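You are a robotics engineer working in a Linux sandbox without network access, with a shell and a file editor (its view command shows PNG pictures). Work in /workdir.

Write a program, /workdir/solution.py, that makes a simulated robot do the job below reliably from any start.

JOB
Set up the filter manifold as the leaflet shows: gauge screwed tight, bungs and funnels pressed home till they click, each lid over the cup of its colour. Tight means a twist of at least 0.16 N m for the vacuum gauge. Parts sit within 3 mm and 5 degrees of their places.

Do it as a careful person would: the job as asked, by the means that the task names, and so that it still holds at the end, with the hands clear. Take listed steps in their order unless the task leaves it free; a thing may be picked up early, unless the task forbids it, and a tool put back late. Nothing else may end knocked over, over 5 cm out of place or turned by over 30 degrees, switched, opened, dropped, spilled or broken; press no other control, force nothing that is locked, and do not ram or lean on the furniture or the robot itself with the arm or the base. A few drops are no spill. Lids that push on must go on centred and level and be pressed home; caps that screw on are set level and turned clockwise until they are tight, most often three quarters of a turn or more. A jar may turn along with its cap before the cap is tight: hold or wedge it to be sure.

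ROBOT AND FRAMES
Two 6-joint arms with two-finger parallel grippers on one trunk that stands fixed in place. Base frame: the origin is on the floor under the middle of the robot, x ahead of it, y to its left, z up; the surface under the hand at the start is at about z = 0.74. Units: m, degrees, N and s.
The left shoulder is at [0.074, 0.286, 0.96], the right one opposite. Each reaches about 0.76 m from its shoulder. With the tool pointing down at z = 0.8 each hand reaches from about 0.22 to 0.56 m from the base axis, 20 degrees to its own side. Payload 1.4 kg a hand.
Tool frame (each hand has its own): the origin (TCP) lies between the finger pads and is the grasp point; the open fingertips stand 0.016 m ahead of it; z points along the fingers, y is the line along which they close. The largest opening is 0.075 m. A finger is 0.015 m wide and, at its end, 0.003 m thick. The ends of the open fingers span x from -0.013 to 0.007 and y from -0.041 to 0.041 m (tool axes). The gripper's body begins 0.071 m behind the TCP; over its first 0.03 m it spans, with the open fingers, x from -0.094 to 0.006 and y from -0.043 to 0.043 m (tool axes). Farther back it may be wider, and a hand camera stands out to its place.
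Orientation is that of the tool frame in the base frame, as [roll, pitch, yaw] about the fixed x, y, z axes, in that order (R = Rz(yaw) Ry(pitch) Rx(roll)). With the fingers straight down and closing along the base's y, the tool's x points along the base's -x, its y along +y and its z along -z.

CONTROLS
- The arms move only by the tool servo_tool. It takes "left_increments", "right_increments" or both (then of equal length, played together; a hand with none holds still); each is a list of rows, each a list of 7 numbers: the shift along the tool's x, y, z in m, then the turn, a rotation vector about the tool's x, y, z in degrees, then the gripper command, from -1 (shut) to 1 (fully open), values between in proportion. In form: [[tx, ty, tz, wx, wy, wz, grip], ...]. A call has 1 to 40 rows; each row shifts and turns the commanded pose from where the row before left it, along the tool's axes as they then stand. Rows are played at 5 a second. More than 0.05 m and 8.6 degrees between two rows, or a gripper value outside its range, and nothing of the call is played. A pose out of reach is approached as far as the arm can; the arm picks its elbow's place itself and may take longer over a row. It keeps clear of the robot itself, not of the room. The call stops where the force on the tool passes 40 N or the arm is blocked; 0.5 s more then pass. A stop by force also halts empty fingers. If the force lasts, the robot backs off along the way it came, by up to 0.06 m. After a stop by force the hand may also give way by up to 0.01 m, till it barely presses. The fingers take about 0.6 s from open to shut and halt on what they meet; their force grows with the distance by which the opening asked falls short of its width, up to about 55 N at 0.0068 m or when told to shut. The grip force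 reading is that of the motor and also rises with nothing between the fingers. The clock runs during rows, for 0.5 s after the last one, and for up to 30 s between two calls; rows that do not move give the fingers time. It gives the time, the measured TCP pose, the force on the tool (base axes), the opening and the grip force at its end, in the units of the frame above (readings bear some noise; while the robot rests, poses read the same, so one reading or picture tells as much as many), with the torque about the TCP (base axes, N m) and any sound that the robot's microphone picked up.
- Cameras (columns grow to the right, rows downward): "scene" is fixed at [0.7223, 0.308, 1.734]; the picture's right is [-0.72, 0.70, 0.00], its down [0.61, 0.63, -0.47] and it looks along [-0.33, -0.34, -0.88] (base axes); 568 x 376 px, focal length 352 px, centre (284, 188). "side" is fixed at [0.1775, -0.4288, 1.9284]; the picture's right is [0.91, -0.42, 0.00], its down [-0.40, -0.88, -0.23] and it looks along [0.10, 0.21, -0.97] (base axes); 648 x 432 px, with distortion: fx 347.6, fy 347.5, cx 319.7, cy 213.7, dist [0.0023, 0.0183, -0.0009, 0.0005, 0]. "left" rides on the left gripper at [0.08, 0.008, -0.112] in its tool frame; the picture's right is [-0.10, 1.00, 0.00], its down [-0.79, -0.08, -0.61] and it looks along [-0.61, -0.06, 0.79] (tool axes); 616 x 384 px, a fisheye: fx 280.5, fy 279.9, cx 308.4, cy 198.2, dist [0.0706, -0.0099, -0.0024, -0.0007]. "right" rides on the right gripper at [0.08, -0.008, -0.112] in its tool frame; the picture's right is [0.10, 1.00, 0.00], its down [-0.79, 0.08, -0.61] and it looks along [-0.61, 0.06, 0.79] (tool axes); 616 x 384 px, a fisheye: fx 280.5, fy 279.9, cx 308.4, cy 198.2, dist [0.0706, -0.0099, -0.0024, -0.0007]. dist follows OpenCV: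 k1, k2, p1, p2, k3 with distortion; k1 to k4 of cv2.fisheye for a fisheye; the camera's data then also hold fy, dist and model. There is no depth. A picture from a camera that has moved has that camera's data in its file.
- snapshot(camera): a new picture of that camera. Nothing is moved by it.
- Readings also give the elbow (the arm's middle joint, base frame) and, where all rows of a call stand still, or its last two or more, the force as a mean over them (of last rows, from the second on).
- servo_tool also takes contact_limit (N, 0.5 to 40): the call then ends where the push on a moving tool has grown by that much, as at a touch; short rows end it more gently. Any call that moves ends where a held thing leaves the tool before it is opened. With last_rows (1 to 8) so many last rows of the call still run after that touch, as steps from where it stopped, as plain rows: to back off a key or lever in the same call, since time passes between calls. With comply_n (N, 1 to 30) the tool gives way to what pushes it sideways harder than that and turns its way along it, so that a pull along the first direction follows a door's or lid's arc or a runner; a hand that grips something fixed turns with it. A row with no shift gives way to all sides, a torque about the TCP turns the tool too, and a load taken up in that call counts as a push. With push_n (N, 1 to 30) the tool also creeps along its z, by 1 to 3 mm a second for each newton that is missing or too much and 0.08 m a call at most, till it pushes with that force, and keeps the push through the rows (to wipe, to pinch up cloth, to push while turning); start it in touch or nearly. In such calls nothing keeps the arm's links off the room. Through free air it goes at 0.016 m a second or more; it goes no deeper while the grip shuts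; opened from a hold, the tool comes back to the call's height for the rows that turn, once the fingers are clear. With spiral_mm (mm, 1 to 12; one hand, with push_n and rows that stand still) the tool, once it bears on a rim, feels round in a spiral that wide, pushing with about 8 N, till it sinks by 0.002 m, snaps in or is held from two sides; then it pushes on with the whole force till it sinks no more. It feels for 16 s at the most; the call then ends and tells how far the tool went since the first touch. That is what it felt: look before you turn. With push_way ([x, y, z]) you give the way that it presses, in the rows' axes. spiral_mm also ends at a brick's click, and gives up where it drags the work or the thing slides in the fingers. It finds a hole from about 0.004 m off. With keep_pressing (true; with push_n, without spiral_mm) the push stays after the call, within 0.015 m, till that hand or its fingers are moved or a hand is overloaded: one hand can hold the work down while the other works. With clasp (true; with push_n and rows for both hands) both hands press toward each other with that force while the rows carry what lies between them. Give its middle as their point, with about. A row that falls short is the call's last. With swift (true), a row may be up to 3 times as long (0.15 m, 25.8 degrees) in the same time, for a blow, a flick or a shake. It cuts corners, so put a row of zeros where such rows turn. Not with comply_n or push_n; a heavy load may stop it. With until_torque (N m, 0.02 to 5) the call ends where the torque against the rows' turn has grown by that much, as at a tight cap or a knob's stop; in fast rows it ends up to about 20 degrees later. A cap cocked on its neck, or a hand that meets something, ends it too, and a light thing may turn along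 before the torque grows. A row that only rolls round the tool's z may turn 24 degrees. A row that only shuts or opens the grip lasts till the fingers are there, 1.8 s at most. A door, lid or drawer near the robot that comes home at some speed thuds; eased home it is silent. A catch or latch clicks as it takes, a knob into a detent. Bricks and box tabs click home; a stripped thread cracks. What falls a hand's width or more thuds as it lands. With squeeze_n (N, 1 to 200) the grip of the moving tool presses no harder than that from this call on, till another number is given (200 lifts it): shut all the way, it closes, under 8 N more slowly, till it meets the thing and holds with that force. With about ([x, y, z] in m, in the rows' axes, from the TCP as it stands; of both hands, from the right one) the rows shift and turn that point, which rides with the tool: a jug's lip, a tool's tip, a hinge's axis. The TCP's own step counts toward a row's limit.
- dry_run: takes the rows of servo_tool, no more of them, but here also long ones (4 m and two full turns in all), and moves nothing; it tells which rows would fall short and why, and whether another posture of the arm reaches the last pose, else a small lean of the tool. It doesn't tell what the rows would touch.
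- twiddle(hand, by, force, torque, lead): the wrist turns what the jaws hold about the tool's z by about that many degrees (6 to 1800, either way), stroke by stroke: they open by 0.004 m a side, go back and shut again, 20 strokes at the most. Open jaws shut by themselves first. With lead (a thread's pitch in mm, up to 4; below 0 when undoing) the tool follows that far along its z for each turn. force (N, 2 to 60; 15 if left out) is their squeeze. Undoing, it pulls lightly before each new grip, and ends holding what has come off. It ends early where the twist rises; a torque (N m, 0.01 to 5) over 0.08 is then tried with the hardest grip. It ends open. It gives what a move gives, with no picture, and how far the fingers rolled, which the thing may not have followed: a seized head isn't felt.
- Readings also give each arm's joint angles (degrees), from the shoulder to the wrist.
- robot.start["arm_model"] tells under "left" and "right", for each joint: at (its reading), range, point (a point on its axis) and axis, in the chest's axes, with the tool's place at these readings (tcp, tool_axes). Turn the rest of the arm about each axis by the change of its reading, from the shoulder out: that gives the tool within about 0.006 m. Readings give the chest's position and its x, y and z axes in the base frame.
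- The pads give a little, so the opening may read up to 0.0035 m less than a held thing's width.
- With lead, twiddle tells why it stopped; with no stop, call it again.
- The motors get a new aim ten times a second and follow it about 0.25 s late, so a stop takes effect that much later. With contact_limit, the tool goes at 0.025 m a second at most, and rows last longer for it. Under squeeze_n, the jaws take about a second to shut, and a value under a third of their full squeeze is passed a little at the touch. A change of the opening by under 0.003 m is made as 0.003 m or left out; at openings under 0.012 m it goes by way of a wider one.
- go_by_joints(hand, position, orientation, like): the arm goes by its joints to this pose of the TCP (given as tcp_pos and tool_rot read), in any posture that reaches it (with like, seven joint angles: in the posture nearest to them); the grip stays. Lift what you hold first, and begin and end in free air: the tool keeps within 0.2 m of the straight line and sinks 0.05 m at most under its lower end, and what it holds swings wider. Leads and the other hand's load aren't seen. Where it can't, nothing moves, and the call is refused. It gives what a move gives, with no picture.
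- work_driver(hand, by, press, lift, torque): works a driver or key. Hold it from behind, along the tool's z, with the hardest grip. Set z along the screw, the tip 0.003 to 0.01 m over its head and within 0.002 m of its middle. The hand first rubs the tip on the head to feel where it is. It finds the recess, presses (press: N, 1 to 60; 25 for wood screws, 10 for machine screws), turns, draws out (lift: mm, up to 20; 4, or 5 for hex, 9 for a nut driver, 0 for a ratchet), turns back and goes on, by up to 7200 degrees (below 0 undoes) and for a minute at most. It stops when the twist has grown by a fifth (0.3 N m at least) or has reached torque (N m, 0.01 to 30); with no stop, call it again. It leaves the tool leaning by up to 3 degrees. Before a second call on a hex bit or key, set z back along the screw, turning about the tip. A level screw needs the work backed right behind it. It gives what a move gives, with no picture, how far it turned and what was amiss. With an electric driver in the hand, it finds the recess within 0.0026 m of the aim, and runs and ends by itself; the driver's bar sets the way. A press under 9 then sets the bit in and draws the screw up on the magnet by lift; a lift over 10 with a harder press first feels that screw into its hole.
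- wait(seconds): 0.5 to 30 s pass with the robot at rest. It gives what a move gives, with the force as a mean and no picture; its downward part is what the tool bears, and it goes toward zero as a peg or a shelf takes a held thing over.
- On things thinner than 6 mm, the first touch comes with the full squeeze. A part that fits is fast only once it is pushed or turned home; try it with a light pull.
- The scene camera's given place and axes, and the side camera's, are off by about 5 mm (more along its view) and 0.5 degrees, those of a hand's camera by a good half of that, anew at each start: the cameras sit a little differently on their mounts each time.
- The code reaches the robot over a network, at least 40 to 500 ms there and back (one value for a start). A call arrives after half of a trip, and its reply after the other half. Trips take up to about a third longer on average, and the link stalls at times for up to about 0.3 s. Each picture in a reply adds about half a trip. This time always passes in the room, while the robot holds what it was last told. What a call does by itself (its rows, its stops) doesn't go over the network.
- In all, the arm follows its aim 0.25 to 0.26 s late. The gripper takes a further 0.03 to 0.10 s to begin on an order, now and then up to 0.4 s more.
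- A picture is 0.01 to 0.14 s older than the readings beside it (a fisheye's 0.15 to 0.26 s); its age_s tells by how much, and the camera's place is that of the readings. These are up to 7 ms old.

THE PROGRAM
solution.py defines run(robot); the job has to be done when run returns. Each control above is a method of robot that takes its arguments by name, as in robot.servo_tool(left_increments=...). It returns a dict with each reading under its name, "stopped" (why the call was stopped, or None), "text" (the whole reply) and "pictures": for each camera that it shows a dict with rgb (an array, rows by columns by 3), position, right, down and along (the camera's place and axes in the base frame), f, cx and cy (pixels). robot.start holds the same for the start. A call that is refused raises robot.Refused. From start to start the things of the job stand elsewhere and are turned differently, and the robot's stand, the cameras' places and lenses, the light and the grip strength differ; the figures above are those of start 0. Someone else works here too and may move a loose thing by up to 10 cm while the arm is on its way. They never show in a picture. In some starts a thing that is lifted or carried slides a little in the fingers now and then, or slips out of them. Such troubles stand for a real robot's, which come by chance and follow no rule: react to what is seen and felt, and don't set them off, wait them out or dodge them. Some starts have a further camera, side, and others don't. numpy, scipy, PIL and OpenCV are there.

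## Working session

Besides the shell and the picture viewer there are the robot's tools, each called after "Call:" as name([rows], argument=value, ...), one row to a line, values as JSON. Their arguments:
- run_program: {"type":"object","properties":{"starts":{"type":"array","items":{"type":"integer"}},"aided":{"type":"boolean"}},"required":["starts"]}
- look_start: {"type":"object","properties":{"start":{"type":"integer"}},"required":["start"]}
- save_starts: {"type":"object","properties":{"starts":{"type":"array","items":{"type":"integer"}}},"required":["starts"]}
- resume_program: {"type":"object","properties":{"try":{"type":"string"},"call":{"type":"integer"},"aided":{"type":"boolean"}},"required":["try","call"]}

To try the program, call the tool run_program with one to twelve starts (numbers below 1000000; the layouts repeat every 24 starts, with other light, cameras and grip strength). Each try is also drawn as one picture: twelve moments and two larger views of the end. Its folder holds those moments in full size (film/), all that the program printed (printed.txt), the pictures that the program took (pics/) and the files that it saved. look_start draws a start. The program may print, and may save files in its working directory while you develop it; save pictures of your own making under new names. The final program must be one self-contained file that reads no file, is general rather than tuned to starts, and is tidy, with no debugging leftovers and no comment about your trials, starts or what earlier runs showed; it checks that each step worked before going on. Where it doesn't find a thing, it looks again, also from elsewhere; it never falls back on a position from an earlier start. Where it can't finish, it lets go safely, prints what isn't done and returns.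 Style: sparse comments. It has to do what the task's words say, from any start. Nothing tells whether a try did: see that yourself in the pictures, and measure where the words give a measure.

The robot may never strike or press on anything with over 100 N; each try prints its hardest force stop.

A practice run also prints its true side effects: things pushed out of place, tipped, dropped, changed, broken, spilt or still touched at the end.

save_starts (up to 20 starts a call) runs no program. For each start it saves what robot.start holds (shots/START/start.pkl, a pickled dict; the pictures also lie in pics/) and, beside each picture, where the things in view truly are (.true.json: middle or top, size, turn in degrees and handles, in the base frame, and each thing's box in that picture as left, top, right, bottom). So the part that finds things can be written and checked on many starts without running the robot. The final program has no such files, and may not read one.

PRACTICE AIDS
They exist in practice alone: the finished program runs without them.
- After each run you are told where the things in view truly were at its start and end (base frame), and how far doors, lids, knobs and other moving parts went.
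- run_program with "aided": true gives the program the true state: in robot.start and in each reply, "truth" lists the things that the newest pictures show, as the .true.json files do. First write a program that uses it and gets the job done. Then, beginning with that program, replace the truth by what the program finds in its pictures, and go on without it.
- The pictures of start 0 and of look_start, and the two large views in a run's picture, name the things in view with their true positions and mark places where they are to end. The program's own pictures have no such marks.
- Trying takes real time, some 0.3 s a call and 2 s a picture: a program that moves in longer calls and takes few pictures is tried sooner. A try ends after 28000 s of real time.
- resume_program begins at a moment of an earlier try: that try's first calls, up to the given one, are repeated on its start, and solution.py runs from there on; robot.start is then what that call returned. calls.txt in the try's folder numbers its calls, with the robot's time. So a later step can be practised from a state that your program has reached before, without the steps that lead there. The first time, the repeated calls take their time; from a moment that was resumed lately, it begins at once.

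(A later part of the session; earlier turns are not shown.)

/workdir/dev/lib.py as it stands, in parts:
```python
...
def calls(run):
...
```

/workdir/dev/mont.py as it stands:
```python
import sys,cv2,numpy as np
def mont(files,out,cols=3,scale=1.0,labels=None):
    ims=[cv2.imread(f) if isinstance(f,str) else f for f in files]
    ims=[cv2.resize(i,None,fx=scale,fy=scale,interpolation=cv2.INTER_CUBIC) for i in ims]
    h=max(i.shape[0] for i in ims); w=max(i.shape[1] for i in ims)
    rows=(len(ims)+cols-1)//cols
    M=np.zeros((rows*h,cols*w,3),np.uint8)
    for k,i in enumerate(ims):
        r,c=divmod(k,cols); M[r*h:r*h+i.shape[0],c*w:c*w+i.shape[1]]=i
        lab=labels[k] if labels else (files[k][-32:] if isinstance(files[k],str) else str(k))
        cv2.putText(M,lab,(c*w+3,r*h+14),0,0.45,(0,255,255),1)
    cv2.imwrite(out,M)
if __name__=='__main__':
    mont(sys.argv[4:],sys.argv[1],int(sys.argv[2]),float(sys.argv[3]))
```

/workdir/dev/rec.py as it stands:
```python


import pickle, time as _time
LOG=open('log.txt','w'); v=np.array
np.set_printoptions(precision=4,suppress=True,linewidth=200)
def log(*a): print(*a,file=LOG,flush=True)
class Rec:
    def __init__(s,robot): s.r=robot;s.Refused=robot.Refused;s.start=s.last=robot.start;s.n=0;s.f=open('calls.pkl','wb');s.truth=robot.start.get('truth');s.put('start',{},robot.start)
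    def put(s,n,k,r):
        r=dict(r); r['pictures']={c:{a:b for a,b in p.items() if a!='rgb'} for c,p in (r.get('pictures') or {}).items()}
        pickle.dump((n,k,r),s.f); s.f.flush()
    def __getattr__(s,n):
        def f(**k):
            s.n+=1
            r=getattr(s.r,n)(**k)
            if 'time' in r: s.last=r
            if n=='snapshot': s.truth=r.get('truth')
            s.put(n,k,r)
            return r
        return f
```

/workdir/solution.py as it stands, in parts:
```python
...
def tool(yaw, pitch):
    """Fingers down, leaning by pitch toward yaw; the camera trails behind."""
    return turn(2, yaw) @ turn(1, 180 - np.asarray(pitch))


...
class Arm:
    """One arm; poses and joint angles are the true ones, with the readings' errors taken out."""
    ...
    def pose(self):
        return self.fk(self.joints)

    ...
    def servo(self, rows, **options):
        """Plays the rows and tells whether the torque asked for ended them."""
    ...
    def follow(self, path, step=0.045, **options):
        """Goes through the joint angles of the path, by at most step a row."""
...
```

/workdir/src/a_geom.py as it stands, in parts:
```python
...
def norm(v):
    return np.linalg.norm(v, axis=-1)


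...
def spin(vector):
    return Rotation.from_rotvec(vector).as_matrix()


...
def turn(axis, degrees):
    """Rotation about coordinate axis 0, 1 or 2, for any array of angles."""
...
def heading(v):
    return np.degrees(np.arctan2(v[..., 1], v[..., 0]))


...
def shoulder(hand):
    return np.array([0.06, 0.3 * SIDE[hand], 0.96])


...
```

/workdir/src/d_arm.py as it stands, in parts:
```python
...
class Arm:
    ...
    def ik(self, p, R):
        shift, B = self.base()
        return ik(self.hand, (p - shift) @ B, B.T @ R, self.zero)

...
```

Call:
run_program(starts=[3,16], aided=true)

```text
start 3: the program ran to its end; ended at 1126 s after 736 calls; force stops 0; side effects: none; picture: runs/018_start3/film.png
truly, at the start (base frame, m): vacuum manifold middle [0.494, -0.078, 0.78], turned -83.0 degrees; filter support middle [0.374, -0.483, 0.768], turned 133.0 degrees; porous disc middle [0.359, -0.386, 0.745], turned 37.0 degrees; red funnel lid middle [0.295, 0.289, 0.754], turned -18.0 degrees; filter support middle [0.696, -0.381, 0.768], turned -100.0 degrees; porous disc middle [0.616, -0.258, 0.745], turned -19.0 degrees; green funnel lid middle [0.361, -0.062, 0.754], turned 92.0 degrees; filter support middle [0.623, -0.292, 0.768], turned 154.0 degrees; porous disc middle [0.646, -0.61, 0.745], turned 139.0 degrees; blue funnel lid middle [0.663, 0.242, 0.754], turned 4.0 degrees; rubber bung middle [0.421, 0.263, 0.754], turned -53.0 degrees; filter funnel middle [0.572, 0.304, 0.768], turned 15.0 degrees; rubber bung middle [0.437, 0.192, 0.754], turned 56.0 degrees; filter funnel middle [0.547, 0.193, 0.777], turned -87.0 degrees; rubber bung middle [0.276, 0.017, 0.754], turned 175.0 degrees; filter funnel middle [0.337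, 0.145, 0.768], turned -79.0 degrees
truly, at the end (base frame, m): vacuum manifold middle [0.494, -0.078, 0.78], turned -83.0 degrees; filter support middle [0.371, -0.489, 0.768], turned 133.0 degrees; porous disc middle [0.359, -0.386, 0.745], turned 37.0 degrees; red funnel lid middle [0.295, 0.289, 0.754], turned -18.0 degrees; filter support middle [0.489, -0.037, 0.836], turned -57.0 degrees; porous disc middle [0.633, -0.166, 0.745], turned -22.0 degrees; green funnel lid middle [0.361, -0.062, 0.754], turned 92.0 degrees; filter support middle [0.477, 0.052, 0.836], turned -171.0 degrees; porous disc middle [0.646, -0.61, 0.745], turned 139.0 degrees; blue funnel lid middle [0.663, 0.242, 0.754], turned 4.0 degrees; rubber bung middle [0.488, -0.038, 0.818], turned -90.0 degrees; filter funnel middle [0.572, 0.304, 0.768], turned 15.0 degrees; rubber bung middle [0.477, 0.052, 0.818], turned 37.0 degrees; filter funnel middle [0.547, 0.193, 0.777], turned -87.0 degrees; rubber bung middle [0.5, -0.127, 0.818], turned 101.0 degrees; filter funnel middle [0.337, 0.145, 0.768], turned -79.0 degrees
failed

start 16: the program ran to its end; ended at 1026 s after 605 calls; force stops 0; side effects: none; picture: runs/018_start16/film.png
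truly, at the start (base frame, m): vacuum manifold middle [0.459, -0.245, 0.78], turned -90.0 degrees; filter support middle [0.314, -0.351, 0.768], turned -35.0 degrees; porous disc middle [0.579, -0.412, 0.745], turned -137.0 degrees; red funnel lid middle [0.248, -0.138, 0.754], turned 115.0 degrees; filter support middle [0.409, -0.742, 0.768], turned 143.0 degrees; porous disc middle [0.598, -0.209, 0.745], turned -46.0 degrees; green funnel lid middle [0.564, 0.01, 0.754], turned 122.0 degrees; filter support middle [0.615, -0.574, 0.768], turned 52.0 degrees; porous disc middle [0.367, -0.445, 0.745], turned 0.0 degrees; blue funnel lid middle [0.467, 0.11, 0.754], turned -114.0 degrees; rubber bung middle [0.354, 0.058, 0.754], turned 107.0 degrees; filter funnel middle [0.436, 0.001, 0.768], turned 66.0 degrees; rubber bung middle [0.584, 0.128, 0.754], turned 40.0 degrees; filter funnel middle [0.256, 0.056, 0.768], turned -164.0 degrees; rubber bung middle [0.264, 0.157, 0.754], turned 159.0 degrees; filter funnel middle [0.494, 0.212, 0.768], turned -116.0 degrees
truly, at the end (base frame, m): vacuum manifold middle [0.459, -0.245, 0.78], turned -90.0 degrees; filter support middle [0.314, -0.351, 0.768], turned -35.0 degrees; porous disc middle [0.579, -0.412, 0.745], turned -137.0 degrees; red funnel lid middle [0.248, -0.138, 0.754], turned 115.0 degrees; filter support middle [0.407, -0.745, 0.768], turned 141.0 degrees; porous disc middle [0.598, -0.209, 0.745], turned -46.0 degrees; green funnel lid middle [0.564, 0.01, 0.754], turned 122.0 degrees; filter support middle [0.423, -0.241, 0.768], turned -27.0 degrees; porous disc middle [0.367, -0.445, 0.745], turned 0.0 degrees; blue funnel lid middle [0.467, 0.11, 0.754], turned -114.0 degrees; rubber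 bung middle [0.458, -0.294, 0.818], turned 61.0 degrees; filter funnel middle [0.436, 0.001, 0.768], turned 66.0 degrees; rubber bung middle [0.46, -0.114, 0.818], turned 4.0 degrees; filter funnel middle [0.256, 0.056, 0.768], turned -164.0 degrees; rubber bung middle [0.459, -0.204, 0.818], turned 118.0 degrees; filter funnel middle [0.494, 0.212, 0.768], turned -116.0 degrees
failed
```

```bash
cd /workdir && head -75 runs/018_start3/log.txt | cut -c1-190; echo; grep -h "CARRY\|TROUBLE\|SEARCH\|found\|REACH\|HEARD" runs/018_start3/log.txt | tail -n +5 | cut -c1-170
```

```text
47 56 SURVEY {}
47 56 CARRY right  gauge at 424.4 -618.5 758.5 tilt 0 pitch 0 roll -16 cost 0.0 -> ('gauge', 0) pitch 0 roll 0 cost 0.0 grip (48, 16, 4, 0, 0) cpu 21
49 78   refit gauge -0.2 1.3 -0.3 q 0.52
51 80   refit gauge -0.1 -0.2 -0.6 q 0.49
56 86   settle 4 left -0.7 0.4 -1.1
57 88   shut p 423.2 -617.2 769.3 F [-5.5, 4.2, 0.0] M [-0.02, -0.01, -0.04] gap 47.0 
61 94   load -1.4 -1.1 11.6 shift -1.3 0.5 -0.6 turn 1.4 q 0.65
61 94   sight M -0.7 -0.3 2.5 q 0.89 play 0.0 0.0 0.0  | 
63 95   load -1.4 -1.1 11.6 shift -1.3 0.5 -0.5 turn 1.3 q 0.65
63 95   sight M 0.4 -0.5 2.4 q 0.88 play 0.0 0.0 0.0  | 
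66 100   press 3 p 505.8 -201.8 835.1 F [-0.2, 0.3, -0.7] M [0.0, 0.01, -0.01] gap 47.0  foot 63.0
70 106   sight M 0.7 1.4 2.1 q 0.86 play 0.0 0.0 0.0
72 108   sight M -0.6 -0.5 1.7 q 0.84 play 0.0 0.0 0.0
74 111   shut p 508.4 -201.7 829.4 F [-7.0, -2.0, 0.6] M [0.28, -0.43, 0.04] gap 46.8 
75 117   stroke False q6 102 p 507.9 -201.1 828.4 F [4.1, 0.5, 4.5] M [-0.13, 0.12, 0.06] gap 46.8 
80 134   stroke False q6 102 p 507.6 -199.7 828.4 F [3.3, -1.0, 5.6] M [-0.02, 0.08, 0.08] gap 46.8 
88 154   stroke False q6 102 p 507.4 -200.6 829.1 F [2.2, -0.5, 6.5] M [-0.18, -0.09, 0.05] gap 46.8 
93 170   stroke False q6 102 p 507.9 -200.0 830.2 F [2.2, -0.4, 6.0] M [-0.14, -0.24, 0.06] gap 46.8 
99 188   stroke False q6 102 p 507.8 -200.5 830.8 F [5.0, 1.3, 4.0] M [-0.16, 0.21, 0.07] gap 46.6 
104 205   stroke False q6 102 p 507.8 -199.3 828.8 F [3.9, -0.4, 4.9] M [-0.18, -0.09, 0.05] gap 46.4 
109 220   stroke True q6 40 p 506.5 -201.8 829.2 F [-9.1, -1.9, 0.5] M [0.3, -0.43, -0.16] gap 46.6 
115 231   stroke True q6 -101 p 508.3 -202.0 831.2 F [7.5, 2.8, 2.1] M [-0.43, 0.91, -0.33] gap 46.8 
118 235   sight M 1.0 -0.8 2.2 q 0.86 play 0.0 0.0 0.0
118 235  INSPECT ('gauge', 0) -0.8 1.0 -2.9 tilt 0.3 q 0.83 true 
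118 235 CARRY left  bung at 434.7 192.2 754.0 tilt 0 pitch 6 roll 4 cost 0.0 -> ('bung', 0) pitch 6 roll 0 cost 0.0 grip (38, 18.5, 11, 0, 0) cpu 23
121 244   refit bung 1.1 0.8 -0.1 q 0.63
123 246   refit bung -0.4 -0.5 -0.1 q 0.57
125 249   shut p 435.1 193.2 774.1 F [-0.1, 0.0, 2.2] M [0.03, 0.02, 0.01] gap 33.4 
129 253   load 1.0 -0.0 20.3 shift -2.4 -0.3 4.2 turn 0.6 q 0.63
129 253   sight M -1.2 2.8 -1.1 q 0.75 play 0.0 0.0 0.0 ERR -3.3 -0.4 -1.6 tilt 0 | ERR -6.2 -0.4 2.2 tilt 0
131 254   load 1.0 -0.0 20.3 shift -1.2 -0.1 2.7 turn 1.5 q 0.55
131 254   sight M 1.4 -0.4 2.4 q 0.69 play 0.0 0.0 0.0 ERR -2.2 -0.0 1.8 tilt 0 | ERR -3.7 -0.0 4.3 tilt 0
137 262   press 3 p 475.1 52.8 846.8 F [-4.4, 3.3, -0.7] M [0.01, -0.05, -0.05] gap 33.2  foot 70.6
139 265   press 10 p 475.4 53.4 838.1 F [-3.7, 1.7, 7.2] M [-0.01, 0.06, -0.02] gap 36.2  foot 61.9
140 267   press 18 p 474.7 53.5 835.5 F [2.6, -3.3, 18.0] M [0.08, 0.07, -0.04] gap 36.4 snap foot 59.3
142 271 CARRY left  bung at 419.0 263.2 754.0 tilt 0 pitch 18 roll 6 cost 0.1 -> ('bung', 1) pitch 18 roll 0 cost 0.1 grip (38, 18.5, 11, 0, 0) cpu 23
144 273   refit bung 1.1 0.2 -0.1 q 0.58
146 275   refit bung -0.5 -0.1 -0.1 q 0.56
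152 282   shut p 415.4 262.8 775.8 F [-0.5, -0.3, 0.2] M [-0.02, 0.07, -0.04] gap 33.2 
156 287   load 2.0 -0.1 22.7 shift -2.4 -0.1 3.5 turn 0.8 q 0.71
156 287   sight M -1.4 -0.7 -0.7 q 0.76 play 0.0 0.0 0.0 ERR -2.8 0.2 0.0 tilt 2 | ERR -6.2 0.1 2.5 tilt 2
158 289   load 2.0 -0.1 22.7 shift 0.8 0.2 -0.8 turn 0.3 q 0.81
158 289   sight M -0.3 -0.9 1.1 q 0.84 play 0.0 0.0 0.0 ERR -2.4 -0.2 1.4 tilt 0 | ERR -1.4 -0.4 0.8 tilt 0
164 297   press 3 p 482.9 -35.6 842.4 F [2.1, -1.8, -0.9] M [0.05, 0.02, -0.02] gap 36.8  foot 65.6
166 300   press 10 p 482.9 -36.1 839.2 F [2.5, -2.2, 10.5] M [0.11, 0.11, 0.0] gap 36.4  foot 62.6
167 301   press 18 p 482.4 -35.8 836.8 F [-1.2, 1.2, 18.0] M [0.09, 0.07, -0.05] gap 36.4  foot 60.2
168 303   press 25 p 481.8 -35.5 834.2 F [-3.0, 2.3, 24.8] M [0.08, 0.09, -0.01] gap 36.4 snap foot 57.6
170 307 CARRY right  bung at 273.4 16.4 754.0 tilt 0 pitch 0 roll -3 cost 0.0 -> ('bung', 2) pitch 0 roll 32 cost 0.0 grip (38, 18.5, 11, 0, 0) cpu 24
173 316   refit bung 1.0 0.2 0.1 q 0.62
175 317   refit bung -1.2 0.5 0.1 q 0.60
177 321   shut p 273.5 18.0 773.7 F [0.0, -0.4, 3.7] M [-0.01, 0.01, 0.0] gap 33.6 
181 325   load 0.4 0.3 19.7 shift -1.5 0.0 2.6 turn 0.2 q 0.62
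181 325   sight M -0.6 1.3 1.6 q 0.89 play 0.0 0.0 0.0 ERR -1.1 -0.1 1.5 tilt 2 | ERR -2.6 0.0 4.1 tilt 2
183 327   load 0.4 0.3 19.7 shift 0.8 -0.2 -0.8 turn 0.6 q 0.83
183 327   sight M 0.8 -1.3 1.9 q 0.91 play 0.0 0.0 0.0 ERR -0.7 0.4 1.1 tilt 0 | ERR 0.1 0.6 0.3 tilt 0
188 332   settle 4 left -1.5 -1.0 -3.6
189 335   press 3 p 498.1 -128.4 841.1 F [5.9, 1.4, 0.0] M [0.0, 0.02, -0.02] gap 36.8  foot 66.1
191 338   press 10 p 497.9 -127.6 837.6 F [5.4, 1.2, 10.9] M [-0.1, 0.02, -0.01] gap 36.8  foot 62.6
192 340   press 18 p 497.8 -127.0 835.0 F [5.7, 1.7, 17.8] M [-0.36, 0.25, 0.03] gap 36.8 snap foot 60.0
194 343 CARRY right  support at 693.7 -381.9 768.0 tilt 0 pitch 36 roll 4 cost 0.3 -> ('support', 1) pitch 36 roll 1 cost 0.3 grip (54, 35, 7, 0, 0) cpu 26
196 346   refit support 1.7 1.4 0.3 q 0.47
198 348   refit support -2.0 1.2 -0.1 q 0.46
201 352   shut p 690.9 -379.5 791.5 F [4.6, 0.1, 2.5] M [-0.01, 0.05, -0.01] gap 53.0 
205 358   load 10.5 0.1 20.8 shift 0.6 0.1 -0.9 turn 0.2 q 0.58
205 358   sight M 0.3 0.3 2.0 q 0.90 play 0.0 0.0 0.0 ERR 0.4 0.5 1.2 tilt 1 | ERR 1.4 0.4 0.8 tilt 1
207 360   load 10.5 0.1 20.8 shift 1.0 -0.0 -1.3 turn 0.3 q 0.59
207 360   sight M -0.2 -0.5 0.9 q 0.91 play 0.0 0.0 0.0 ERR -0.0 0.9 1.3 tilt 1 | ERR 1.5 0.8 0.8 tilt 1
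209 364   press 3 p 483.1 -39.5 858.8 F [-4.5, -2.9, 3.4] M [-0.05, 0.04, -0.05] gap 53.0  foot 67.3
212 368   sight M -0.7 0.4 1.2 q 0.91 play 0.0 0.0 0.0
212 368  INSPECT ('support', 1) 0.2 -0.1 -0.8 tilt 0.2 q 0.70 true ERR 0.4 0.7 0.5 tilt 0
212 368 CARRY right  support at 621.0 -293.3 768.0 tilt 0 pitch 18 roll 1 cost 0.1 -> ('support', 2) pitch 18 roll -1 cost 0.1 grip (54, 35, 7, 0, 0) cpu 27
214 371   refit support 1.4 1.7 0.1 q 0.48
216 373   refit support 2.3 0.5 0.3 q 0.44
220 379   shut p 624.9 -291.3 796.9 F [4.4, -0.5, 4.0] M [0.02, 0.05, -0.01] gap 52.4 
224 383   load 11.3 -0.3 26.1 shift 2.9 0.4 -1.3 turn 0.2 q 0.55

194 343 CARRY right  support at 693.7 -381.9 768.0 tilt 0 pitch 36 roll 4 cost 0.3 -> ('support', 1) pitch 36 roll 1 cost 0.3 grip (54, 35, 7, 0, 0) cpu 26
212 368 CARRY right  support at 621.0 -293.3 768.0 tilt 0 pitch 18 roll 1 cost 0.1 -> ('support', 2) pitch 18 roll -1 cost 0.1 grip (54, 35, 7, 0, 0) cpu 27
260 436 TROUBLE a support would not go in p 493.5 -129.2 888.6 F [-2.2, -1.1, 2.1] M [-0.04, 0.09, 0.01] gap 52.4 
270 451 CARRY right  support at 623.1 -291.7 768.5 tilt 1 pitch 23 roll -1 cost 0.1 -> ('support', 0) pitch 24 roll 3 cost 0.1 grip (54, 35, 7, 0, 0) cpu 28
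290 476 CARRY right  support at 371.9 -484.6 768.0 tilt 0 pitch 6 roll 5 cost 0.0 -> ('support', 2) pitch 6 roll -2 cost 0.0 grip (54, 35, 7, 0, 0) cpu 29
338 546 TROUBLE a support would not go in p 491.2 -129.3 882.5 F [-0.1, -0.5, 2.4] M [0.01, 0.0, 0.0] gap 52.8 
349 562 CARRY right  support at 372.3 -482.9 768.1 tilt 0 pitch 6 roll -3 cost 0.0 -> ('support', 2) pitch 6 roll -1 cost 0.0 grip (54, 35, 7, 0, 0) cpu 30
395 628 TROUBLE a support would not go in p 493.0 -130.8 883.6 F [5.8, 1.6, 4.2] M [-0.03, 0.07, -0.04] gap 53.0 
406 645 CARRY right  support at 371.7 -483.1 768.2 tilt 1 pitch 5 roll 1 cost 0.0 -> ('support', 2) pitch 6 roll 4 cost 0.0 grip (54, 35, 7, 0, 0) cpu 32
454 713 TROUBLE a support would not go in p 492.3 -128.1 883.6 F [5.0, 2.0, 4.6] M [0.0, -0.05, -0.03] gap 53.0 
465 729 CARRY right  support at 370.7 -484.7 768.2 tilt 0 pitch 6 roll -5 cost 0.0 -> ('support', 2) pitch 6 roll -1 cost 0.0 grip (54, 35, 7, 0, 0) cpu 33
509 793 TROUBLE a support would not go in p 492.1 -131.0 882.2 F [6.3, 3.0, 4.1] M [0.0, -0.01, -0.05] gap 52.8 
520 809 CARRY right  support at 370.5 -483.2 768.2 tilt 0 pitch 6 roll 0 cost 0.0 -> ('support', 2) pitch 6 roll 2 cost 0.0 grip (54, 35, 7, 0, 0) cpu 34
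559 868 TROUBLE a support would not go in p 492.8 -128.9 882.5 F [7.1, 2.8, 4.1] M [-0.01, 0.04, 0.0] gap 53.0 
570 884 CARRY right  support at 369.2 -486.0 768.1 tilt 1 pitch 6 roll -3 cost 0.0 -> ('support', 2) pitch 6 roll -5 cost 0.0 grip (54, 35, 7, 0, 0) cpu 36
616 950 TROUBLE a support would not go in p 493.1 -129.7 882.7 F [4.6, 2.3, 4.8] M [-0.04, 0.01, -0.01] gap 53.0 
627 966 CARRY right  support at 369.2 -487.1 768.0 tilt 1 pitch 6 roll 2 cost 0.0 -> ('support', 2) pitch 6 roll -1 cost 0.0 grip (54, 35, 7, 0, 0) cpu 37
668 1028 TROUBLE a support would not go in p 494.1 -130.5 883.7 F [3.2, 2.1, 2.6] M [-0.03, 0.03, 0.02] gap 52.8 
679 1044 CARRY right  support at 368.7 -487.1 768.2 tilt 1 pitch 5 roll 8 cost 0.0 -> ('support', 2) pitch 6 roll -1 cost 0.0 grip (54, 35, 7, 0, 0) cpu 38
725 1110 TROUBLE a support would not go in p 494.4 -128.6 872.2 F [7.1, 2.9, 0.6] M [-0.04, 0.02, -0.04] gap 52.8 
```

```bash
cd /workdir && awk '$1>=290 && $1<=395' runs/018_start3/log.txt | grep -v "load\|refit" | cut -c1-150 | sed 's/M \[[^]]*\]//'; grep -h "CARRY\|TROUBLE\|SEARCH\|found\|REACH\|HEARD" runs/018_start16/log.txt | sed -n 5,9p | cut -c1-170; ls runs/018_start3/fit_30* runs/018_start3/fit_129*; python dev/mont.py view/a.png 3 0.8 runs/018_start3/fit_30[0-9]_sight.jpg runs/018_start3/fit_129_sight.jpg
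```

```text
290 476   sight M 0.1 -0.2 0.6 q 0.91 play 0.0 0.0 0.0
290 476  INSPECT ('support', 0) -0.5 -0.1 -1.0 tilt 1.2 q 0.70 true ERR -0.5 1.1 0.5 tilt 0
290 476 CARRY right  support at 371.9 -484.6 768.0 tilt 0 pitch 6 roll 5 cost 0.0 -> ('support', 2) pitch 6 roll -2 cost 0.0 grip (54, 35, 7, 0, 0) cp
296 485   shut p 371.7 -482.7 790.7 F [0.2, -0.3, 0.8]  gap 52.8 
300 490   sight M -1.1 -1.6 -0.3 q 0.88 play 0.0 0.0 0.0 ERR -2.0 0.7 -1.9 tilt 0 | ERR -1.4 0.8 -2.5 tilt 0
302 492   sight M -0.1 2.1 1.0 q 0.87 play 0.0 0.0 0.0 ERR -1.3 0.4 -0.2 tilt 0 | ERR -0.8 0.5 -0.7 tilt 0
308 501   press 3 p 496.4 -127.5 868.6 F [5.2, 1.4, 0.4]  gap 52.8  foot 77.6
313 508   press 3 p 496.8 -126.4 867.5 F [5.7, 2.5, -0.3]  gap 52.8  foot 76.5
318 516   press 3 p 495.9 -127.8 870.0 F [4.1, 2.2, 0.5]  gap 52.8  foot 79.0
323 524   press 3 p 493.4 -126.0 882.6 F [5.9, 2.1, 5.0]  gap 52.8  foot 91.6
328 531   press 3 p 496.7 -128.7 869.9 F [3.6, 1.1, 0.3]  gap 52.8  foot 78.9
333 539   press 3 p 497.9 -125.9 870.3 F [6.4, 3.2, 0.2]  gap 52.8  foot 79.3
337 543   settle 4 left 1.2 0.1 0.4
338 546   press 3 p 491.2 -129.3 882.5 F [-0.1, -0.5, 2.4]  gap 52.8  foot 91.5
338 546 TROUBLE a support would not go in p 491.2 -129.3 882.5 F [-0.1, -0.5, 2.4]  gap 52.8 
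345 556   press 2 p 371.8 -482.8 790.9 F [-1.9, 1.0, 1.4]  gap 52.8  foot -0.1
349 562 CARRY right  support at 372.3 -482.9 768.1 tilt 0 pitch 6 roll -3 cost 0.0 -> ('support', 2) pitch 6 roll -1 cost 0.0 grip (54, 35, 7, 0, 0) c
357 571   shut p 372.2 -483.5 791.3 F [-0.2, 0.3, 0.2]  gap 53.0 
361 576   sight M 1.6 -1.4 1.2 q 0.88 play 0.0 0.0 0.0 ERR 0.9 -0.1 0.9 tilt 1 | ERR 0.5 -0.1 1.0 tilt 1
363 578   sight M 0.6 -0.2 2.3 q 0.89 play 0.0 0.0 0.0 ERR 0.7 0.1 1.8 tilt 0 | ERR 0.9 0.0 1.4 tilt 0
368 586   press 3 p 497.4 -127.6 871.5 F [3.9, 0.8, 0.1]  gap 53.0  foot 78.6
373 593   press 3 p 498.6 -127.6 871.9 F [5.0, 3.2, 0.5]  gap 53.0  foot 79.0
378 601   press 3 p 496.8 -128.3 871.0 F [4.2, 1.7, 0.4]  gap 53.0  foot 78.1
382 605   settle 4 left 1.0 0.1 1.2
383 608   press 3 p 497.8 -126.5 872.4 F [3.4, 2.9, 0.2]  gap 53.0  foot 79.5
386 614   press 3 p 498.3 -129.4 869.3 F [4.7, 3.2, 0.0]  gap 53.0  foot 76.4
390 618   settle 4 left 0.9 0.4 1.8
391 622   press 3 p 502.5 -126.3 883.5 F [6.0, 1.5, 4.5]  gap 53.0  foot 90.7
395 628   press 3 p 493.0 -130.8 883.6 F [5.8, 1.6, 4.2]  gap 53.0  foot 90.7
395 628 TROUBLE a support would not go in p 493.0 -130.8 883.6 F [5.8, 1.6, 4.2]  gap 53.0 
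57 104 CARRY right  gauge at 380.6 -592.2 758.5 tilt 0 pitch 0 roll 5 cost 0.0 -> ('gauge', 0) pitch 0 roll 2 cost 0.0 grip (48, 16, 4, 0, 0) cpu 34
127 262 CARRY left  bung at 580.2 131.4 754.0 tilt 0 pitch 30 roll 6 cost 0.2 -> ('bung', 0) pitch 30 roll 0 cost 0.2 grip (38, 18.5, 11, 0, 0) cpu 35
169 331 TROUBLE a bung did not click p 455.6 -114.4 880.4 F [-1.6, -0.5, -1.3] M [-0.02, -0.01, -0.01] gap 52.5 
183 350 TROUBLE a bung did not click p 455.3 -112.5 878.9 F [-0.3, -0.3, -1.2] M [-0.06, -0.05, 0.04] gap 51.2 
200 371 CARRY right  bung at 258.3 160.1 754.0 tilt 0 pitch 6 roll -4 cost 0.0 -> ('bung', 1) pitch 6 roll -1 cost 0.0 grip (38, 18.5, 11, 0, 0) cpu 37
runs/018_start3/fit_129_sight.jpg
runs/018_start3/fit_300_sight.jpg
runs/018_start3/fit_302_sight.jpg
```

View /workdir/view/a.png

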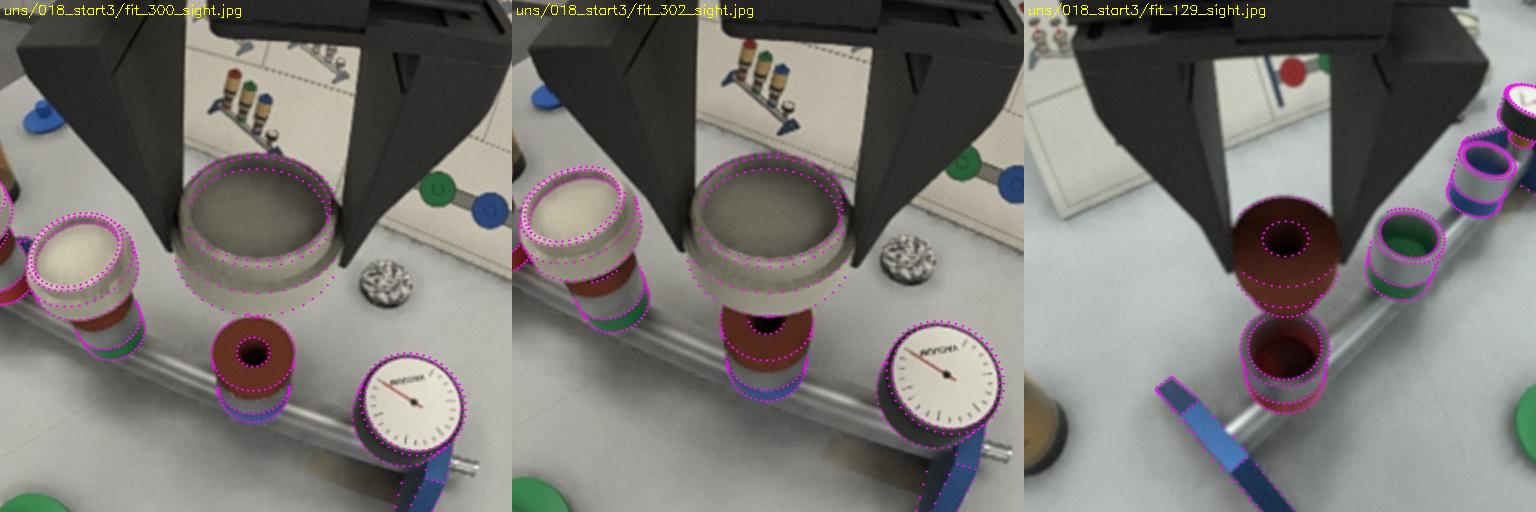

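```bash
cd /workdir && awk '$1>=127 && $1<=200' runs/018_start16/log.txt | grep -v "load\|refit" | cut -c1-150 | sed 's/M \[[^]]*\]//'; grep -h "TROUBLE\|SEARCH\|found\|REACH\|HEARD" runs/018_start16/log.txt | grep -v "would not" | cut -c1-170
```

```text
127 262   sight M -0.1 -0.2 3.3 q 0.81 play 0.0 0.0 0.0
127 262  INSPECT ('gauge', 0) -0.1 1.1 -2.0 tilt 1.0 q 0.80 true 
127 262 CARRY left  bung at 580.2 131.4 754.0 tilt 0 pitch 30 roll 6 cost 0.2 -> ('bung', 0) pitch 30 roll 0 cost 0.2 grip (38, 18.5, 11, 0, 0) cpu 35
134 277   shut p 574.4 135.6 774.9 F [0.9, -1.2, -0.6]  gap 33.6 
138 282   sight M 1.4 -1.4 2.9 q 0.58 play 0.0 0.0 0.0 ERR 2.9 0.3 1.1 tilt 0 | ERR 0.5 0.2 2.2 tilt 0
140 284   sight M -1.7 5.2 3.7 q 0.86 play 0.0 0.0 0.0 ERR -1.5 0.6 1.5 tilt 1 | ERR -4.3 0.5 2.8 tilt 1
145 289   settle 4 left -1.4 2.6 -4.5
146 292   press 3 p 452.7 -104.6 852.4 F [2.4, -2.5, 3.6]  gap 32.6  foot 74.7
151 301   press 3 p 454.3 -106.8 850.6 F [3.6, -5.0, 4.1]  gap 32.6  foot 73.0
156 312   sight M -1.2 -3.3 2.7 q 0.69 play 0.0 0.0 0.0
158 314   sight M 0.3 0.8 2.5 q 0.66 play 0.0 0.0 0.0
163 321   shut p 455.2 -114.9 841.9 F [0.2, -0.4, 0.8]  gap 38.4 
164 322   press 10 p 454.9 -114.5 838.7 F [3.9, 1.9, 10.9]  gap 38.4  
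165 324   press 18 p 454.9 -114.9 837.1 F [-2.3, -1.5, 16.8]  gap 38.4  
166 326   press 25 p 453.1 -115.7 834.5 F [1.7, 0.8, 24.4]  gap 38.4  
167 328   press 30 p 452.6 -115.6 831.0 F [2.9, 0.4, 29.1]  gap 38.4  
169 331 TROUBLE a bung did not click p 455.6 -114.4 880.4 F [-1.6, -0.5, -1.3]  gap 52.5 
173 335   sight M -0.8 -0.5 3.1 q 0.72 play 0.0 0.0 0.0
175 337   sight M 0.4 1.5 2.3 q 0.70 play 0.0 0.0 0.0
177 340   shut p 455.9 -112.9 841.0 F [-0.8, -0.7, 1.3]  gap 37.8 
178 342   press 10 p 455.5 -113.2 839.5 F [1.2, 0.3, 9.8]  gap 37.8  
179 344   press 18 p 455.3 -113.2 838.0 F [3.5, 0.9, 18.2]  gap 37.8  
180 346   press 25 p 454.3 -111.9 833.2 F [-0.6, -1.1, 23.9]  gap 37.1  
181 347   press 30 p 452.4 -112.5 830.3 F [4.1, -0.8, 30.4]  gap 37.1  
183 350 TROUBLE a bung did not click p 455.3 -112.5 878.9 F [-0.3, -0.3, -1.2]  gap 51.2 
187 355   sight M -0.1 0.3 3.2 q 0.82 play 0.0 0.0 0.0
189 357   sight M 0.2 0.3 2.8 q 0.77 play 0.0 0.0 0.0
195 364   shut p 455.3 -110.2 842.3 F [-3.9, -2.4, 0.5]  gap 36.8 
196 366   press 10 p 454.8 -110.4 840.6 F [-0.2, -0.1, 10.4]  gap 36.8  
197 368   press 18 p 455.3 -110.6 838.5 F [3.5, 2.5, 17.9]  gap 36.8 snap 
200 371   sight M -0.6 -1.9 2.8 q 0.81 play 0.0 0.0 0.0
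200 371  INSPECT ('bung', 0) -0.2 0.3 -0.1 tilt 1.7 q 0.78 true ERR 1.1 -0.2 0.5 tilt 0
200 371 CARRY right  bung at 258.3 160.1 754.0 tilt 0 pitch 6 roll -4 cost 0.0 -> ('bung', 1) pitch 6 roll -1 cost 0.0 grip (38, 18.5, 11, 0, 0) cpu 3
49 88 TROUBLE a gauge is not where it was p 383.0 -595.1 844.9 F [-1.8, 1.0, 0.3] M [0.02, 0.01, 0.01] gap 62.1 
51 91 SEARCH {('gauge', None): 1}
57 104  found  gauge at 380.6 -592.2 758.5 tilt 0 {}
169 331 TROUBLE a bung did not click p 455.6 -114.4 880.4 F [-1.6, -0.5, -1.3] M [-0.02, -0.01, -0.01] gap 52.5 
183 350 TROUBLE a bung did not click p 455.3 -112.5 878.9 F [-0.3, -0.3, -1.2] M [-0.06, -0.05, 0.04] gap 51.2 
204 376 TROUBLE a bung is not where it was p 258.9 161.2 805.4 F [1.1, 5.4, 0.3] M [-0.03, -0.01, -0.01] gap 50.9 
206 379 SEARCH {('bung', None): 1}
213 394  found  funnel at 249.8 58.8 767.7 tilt 90 {}
```

```bash
cd /workdir && R=runs/018_start16; grep refit $R/log.txt | head -12; python dev/mont.py view/a.png 3 0.75 $R/fit_138_sight.jpg $R/fit_140_sight.jpg $R/fit_158_sight.jpg $(ls $R/fit_*refit.jpg | head -3)
```

```text
49 88   refit gauge -0.9 2.2 -0.1 q 0.06
55 98   refit support 0.0 0.0 0.0 q 0.00
59 106   refit gauge -0.4 1.0 -0.2 q 0.23
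61 108   refit gauge 0.4 -0.0 -0.5 q 0.43
130 271   refit bung -0.5 1.6 0.1 q 0.63
132 273   refit bung -0.0 0.8 0.3 q 0.60
202 374   refit bung 1.5 1.5 0.2 q 0.61
204 376   refit bung 15.0 14.5 0.0 q 0.03
208 382   refit bung 0.0 0.0 0.0 q 0.00
208 382   refit funnel 0.0 0.0 0.0 q 0.00
210 385   refit lid 0.0 0.0 0.0 q 0.00
213 394   refit funnel 0.0 0.0 0.0 q 0.00
```

View /workdir/view/a.png

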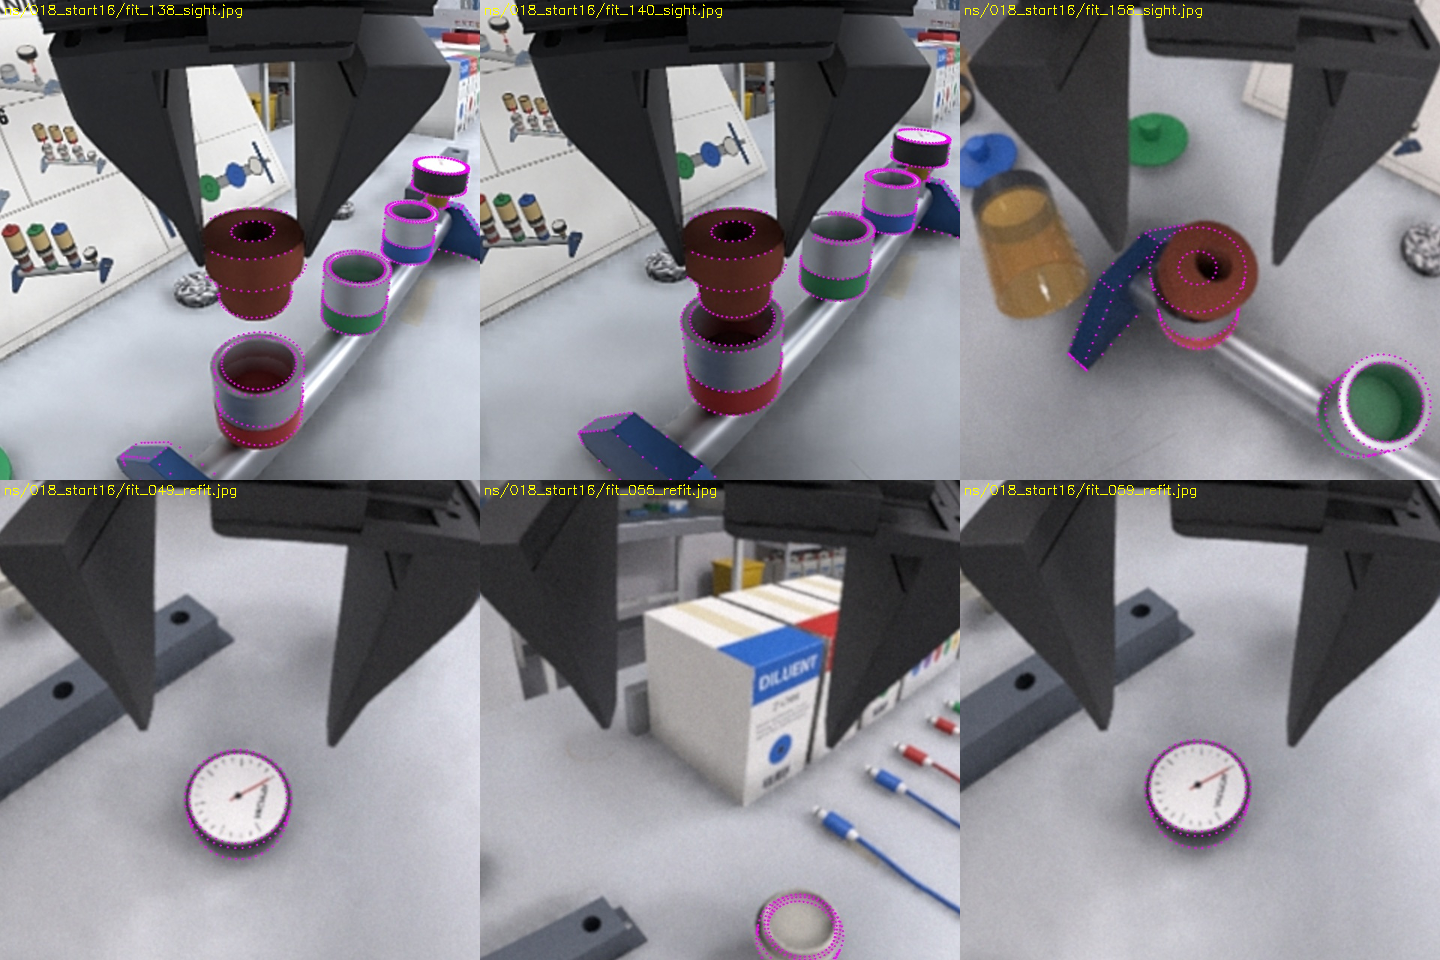

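```bash
cd /workdir && export OMP_NUM_THREADS=1 OPENBLAS_NUM_THREADS=1 && cat > dev/moves.py <<'EOF'
exec(open('/workdir/dev/lib.py').read())
run,a,b=sys.argv[1],int(sys.argv[2]),int(sys.argv[3]); C=calls(run); last=None
for n,c in enumerate(C):
    if c[0]=='servo_tool' and a<=n<=b:
        h='left' if 'left_increments' in c[1] else 'right'; p=np.array(last[h+'_tcp_pos']); R=R0=Rotation.from_euler('xyz',last[h+'_tool_rot'],degrees=True).as_matrix(); p0=p.copy()
        for r in c[1][h+'_increments']: p=p+R@r[:3]; R=R@spin(np.radians(r[3:6]))
        p1=np.array(c[2][h+'_tcp_pos']); R1=Rotation.from_euler('xyz',c[2][h+'_tool_rot'],degrees=True).as_matrix(); q0=ik(h,p0,R0)[0]
        print(n,'ask',((p-p0)*1e3).round(1),(ik(h,p,R)[0]-q0).round(1),'got',((p1-p0)*1e3).round(1),(ik(h,p1,R1)[0]-q0).round(1),c[2][h+'_ft_force'],c[2][h+'_finger_gap'])
    if 'time' in c[2]: last=c[2]
EOF
python dev/moves.py 018_start16 139 150; echo; python dev/moves.py 018_start3 182 188; echo;  python dev/moves.py 018_start3 50 56
```

```text
139 ask [  1.2  -1.9 -25.4] [-0.2  0.4  5.2 -5.9 -0.8 -0.3] got [  0.4  -0.8 -28.2] [-0.2  0.6  5.4 -5.8 -0.9 -0.4] [4.7, -3.3, 0.2] 0.0326
141 ask [-1.6  3.9 -1.1] [-0.1 -1.7  3.5 -2.1  0.2 -0.1] got [-2.7  3.1 -0.1] [-0.  -1.4  2.6 -1.2 -0.  -0. ] [4.4, -5.2, 0.0] 0.0326
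142 ask [ 1.1  0.8 -2. ] [-0.1 -0.3  1.1 -1.1  0.2 -0.1] got [ 0.9  0.  -1.7] [-0.  -0.6  1.8 -1.8  0.2  0.1] [2.9, -5.3, -0.7] 0.0326
143 ask [ 0.2  0.8 -0.3] [-0.   0.3 -0.7  0.7  0.1 -0.1] got [1.2 0.3 1.2] [-0.1  0.  -0.3  0.2  0.1 -0.1] [-2.0, 0.3, -0.7] 0.0326
144 ask [-1.   0.5 -1.5] [ 0.   0.3 -0.3  0.5 -0.1  0. ] got [-0.2 -0.5  1.2] [ 0.1  0.5 -1.4  1.3  0.1 -0. ] [-5.3, 3.8, -0.1] 0.0326
145 ask [-0.8  1.  -2.7] [-0.1 -0.3  1.1 -0.8 -0.1  0. ] got [-2.2  3.6 -7.2] [-0.1 -0.2  1.8 -0.9 -0.1 -0. ] [4.1, -4.9, -0.1] 0.0326
146 ask [0. 0. 0.] [0. 0. 0. 0. 0. 0.] got [ 3.2 -3.2 -4.3] [-0.   0.   1.4 -2.7 -0.1  0. ] [2.4, -2.5, 3.6] 0.0326
147 ask [-0.2 -1.3  8.8] [ 0.1  0.7 -3.6  3.5  0.2  0. ] got [-1.4  1.2  6.1] [ 0.1  0.9 -3.6  4.1  0.2  0. ] [4.6, -3.7, 0.0] 0.0326
148 ask [ 1.2 -2.5  2.7] [ 0.1 -0.2 -0.1 -0.5 -0.1  0. ] got [ 0.3 -2.1  1. ] [ 0.2 -0.1  0.1 -0.5  0.1 -0.2] [-4.2, 4.0, -0.7] 0.0326
149 ask [ 0.9 -0.4  1.7] [-0.1 -0.1 -0.2 -0.  -0.2  0.2] got [ 1.6 -1.2  2.3] [-0.1 -0.1 -0.2 -0.2 -0.2  0.2] [-4.9, 5.0, -1.1] 0.0326
150 ask [-0.7  0.8 -0.6] [-0.  -0.   0.1  0.2 -0.   0.1] got [-1.   0.8  0.5] [ 0.  -0.  -0.1  0.5  0.1 -0. ] [1.7, -0.8, 0.1] 0.0326

182 ask [ -1.4  -0.8 -27.1] [-0.   2.4  1.9 -2.   0.2  0.3] got [ -1.2  -1.6 -26.4] [-0.2  2.2  2.1 -2.  -0.   0.4] [2.6, 0.7, -0.2] 0.0368
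184 ask [ 0.4 -0.6 -5.4] [-0.  -0.1  1.4 -1.3  0.1 -0.2] got [-2.2 -0.6 -7.6] [ 0.1 -0.2  2.1 -1.3  0.3 -0.1] [7.6, 1.9, -0.2] 0.0368
185 ask [2.6 0.  1.2] [-0.1  0.  -0.3 -0.3 -0.1 -0.1] got [4.9 0.2 2.9] [-0.2  0.3 -1.3 -0.  -0.   0. ] [-0.3, 0.3, 1.0] 0.0368
186 ask [-2.3 -0.2 -1.7] [ 0.  -0.3  1.  -0.3 -0.1 -0.2] got [-3.3 -0.2 -2.8] [ 0.1 -0.4  1.5 -0.4 -0.1 -0.2] [-5.0, -2.9, -0.9] 0.0368
187 ask [1.  0.  1.1] [-0.1  0.1 -0.5  0.2 -0.1  0. ] got [2.3 0.4 2.9] [-0.   0.8 -2.3  1.2  0.1  0.1] [-5.0, -1.9, -0.9] 0.0368
188 ask [-1.3 -0.4 -1.8] [-0.  -0.7  1.9 -1.  -0.1 -0. ] got [-2.8 -1.4 -5.4] [-0.2 -1.   3.2 -1.8 -0.3 -0.1] [6.3, 2.7, -1.2] 0.0368

50 ask [ -3.7   1.6 -42.5] [-0.   4.2  1.8 -3.1  0.2 -0.2] got [ -5.2   1.9 -42.5] [-0.1  4.9  0.4 -1.9  0.3 -0.4] [-4.7, 3.8, -0.1] 0.062
52 ask [  1.2  -0.7 -30.5] [-0.   0.   6.8 -7.4 -0.1  0.2] got [  0.8  -0.6 -29.6] [ 0.   0.1  6.5 -7.  -0.   0. ] [-0.9, -0.2, 0.4] 0.062
53 ask [ 0.4 -0.1 -0.9] [-0.  -0.1  0.3 -0.4 -0.1  0.2] got [-0.1 -0.7 -2.9] [-0.1  0.5 -0.3 -0.2 -0.1  0.1] [4.0, -3.0, -1.1] 0.062
54 ask [0.5 0.6 2. ] [ 0.1 -0.5  0.6 -0.2  0.   0.1] got [-0.2  1.9  0. ] [ 0.2 -0.9  1.7 -0.9  0.1  0.1] [4.2, -4.2, -1.3] 0.062
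55 ask [ 0.7 -1.3  2. ] [-0.1  0.3 -1.1  0.7 -0.1  0. ] got [ 2.4 -2.8  5. ] [-0.1  0.1 -1.4  0.6 -0.1 -0.1] [-3.7, 2.7, 0.9] 0.062
56 ask [-1.7  1.5 -3. ] [0.  0.2 0.3 0.  0.  0.1] got [-2.4  1.9 -4.2] [-0.  -0.   1.1 -0.5  0.1  0.2] [1.5, -0.7, -0.9] 0.062
```

```bash
cd /workdir && export OMP_NUM_THREADS=1 OPENBLAS_NUM_THREADS=1 && cat > dev/t25.py <<'EOF'
exec(open('/workdir/dev/lib.py').read())
D=[]
for run in ('018_start3','018_start16'):
  last=None
  for n,c in enumerate(calls(run)):
    if c[0]=='servo_tool':
        h='left' if 'left_increments' in c[1] else 'right'; p=np.array(last[h+'_tcp_pos']); R=R0=Rotation.from_euler('xyz',last[h+'_tool_rot'],degrees=True).as_matrix(); p0=p.copy()
        for r in c[1][h+'_increments']: p=p+R@r[:3]; R=R@spin(np.radians(r[3:6]))
        F=turn(2,heading(p0-shoulder(h)))
        D.append([*((p-p0)@F*1e3),*((c[2][h+'_tcp_pos']-p0)@F*1e3),'push_n' in c[1] or abs(c[2][h+'_finger_gap']-last[h+'_finger_gap'])>.002,len(c[1][h+'_increments']),c[2]['time']-last['time']])
    if 'time' in c[2]: last=c[2]
D=np.array(D); ask,got=D[:,:3],D[:,3:6]; e=got-ask; a=norm(ask); ok=D[:,6]==0
for lo,hi in ((0,1),(1,1.5),(1.5,2.5),(2.5,4),(4,10),(10,50),(50,900)):
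    k=ok&(a>lo)&(a<=hi)&np.roll(ok,1); print(lo,hi,k.sum(),'rms e',e[k].std(0).round(2),'mean',e[k].mean(0).round(2),'gain',(np.sum(got[k]*ask[k],0)/np.sum(ask[k]**2,0)).round(2),'dt',np.median(D[k,8]-.2*D[k,7]).round(2))
k=ok&(a<5)&np.roll(ok,1)&np.roll(ok,2)&np.roll(ok,3)
for j in range(3):
    A=np.c_[ask[:,j],np.roll(e[:,j],1),np.roll(e[:,j],2),np.roll(e[:,j],3)][k]; x=np.linalg.lstsq(A,got[k,j],rcond=None)[0]; print(j,k.sum(),x,(A@x-got[k,j]).std())
EOF
python dev/t25.py
```

```text
0 1 69 rms e [0.93 0.33 1.38] mean [0.14 0.05 0.12] gain [1.55 1.04 1.6 ] dt 0.6
1 1.5 84 rms e [0.81 0.41 1.29] mean [ 0.11 -0.03  0.22] gain [0.91 1.11 1.08] dt 0.6
1.5 2.5 111 rms e [0.94 0.41 1.42] mean [ 0.05 -0.02 -0.04] gain [1.4  1.12 1.15] dt 0.6
2.5 4 93 rms e [1.14 0.45 1.66] mean [ 0.05 -0.08 -0.13] gain [1.35 0.99 1.18] dt 0.6
4 10 46 rms e [1.15 0.46 1.45] mean [ 0.13 -0.11 -0.02] gain [1.32 0.98 1.08] dt 0.6
10 50 82 rms e [1.42 0.55 2.07] mean [ 0.01 -0.04  0.16] gain [1.09 0.97 0.99] dt 0.8
50 900 111 rms e [1.28 1.11 1.81] mean [-0.22  0.08  0.02] gain [1. 1. 1.] dt 0.7
0 187 [ 1.2141 -0.4261 -0.1578 -0.0657] 0.8710958975660952
1 187 [ 0.613  -0.5049 -0.1388 -0.0856] 0.40778337010971427
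2 187 [ 0.9986 -0.5395 -0.3126 -0.2826] 1.3494140611074184
```

```bash
cd /workdir && cat > dev/e5.py <<'EOF'
def run(robot):
    a=Arm(robot,'right'); a.follow([a.ik(v([.49,-.13,.87]),tool(20,12))[0]]); p0=a.pose[0]
    def s(): return '(%.1f %.1f %.1f)'%tuple((a.pose[0]-p0)*1e3)
    for mode in ('zero','wait','slow','slow','tiny','shake'):
      for rep in range(2):
        out=[]
        for k in range(3):
            a.servo([[0,0,-.01,0,0,0]]*2)
            if mode=='slow': a.servo([[0,0,.0075,0,0,0]]*2+[[0,0,.0005,0,0,0]]*10)
            else: a.servo([[0,0,.01,0,0,0]]*2)
            out.append('| '+s())
            for j in range(3):
                if mode in('zero',): a.servo(np.zeros((3,6)))
                if mode=='wait': a.reply=robot.wait(seconds=1)
                if mode=='tiny': a.servo([[0,0,1e-4,0,0,0],[0,0,-1e-4,0,0,0]])
                if mode=='shake': a.servo([[0,0,z/1e3,0,0,0] for z in (2,-3.5,2.5,-1.5,.5)])
                if mode!='slow': out.append(s())
        log(mode,*out)
EOF
cat src/*.py dev/rec.py dev/e5.py > solution.py
```

```text
(no output)
```

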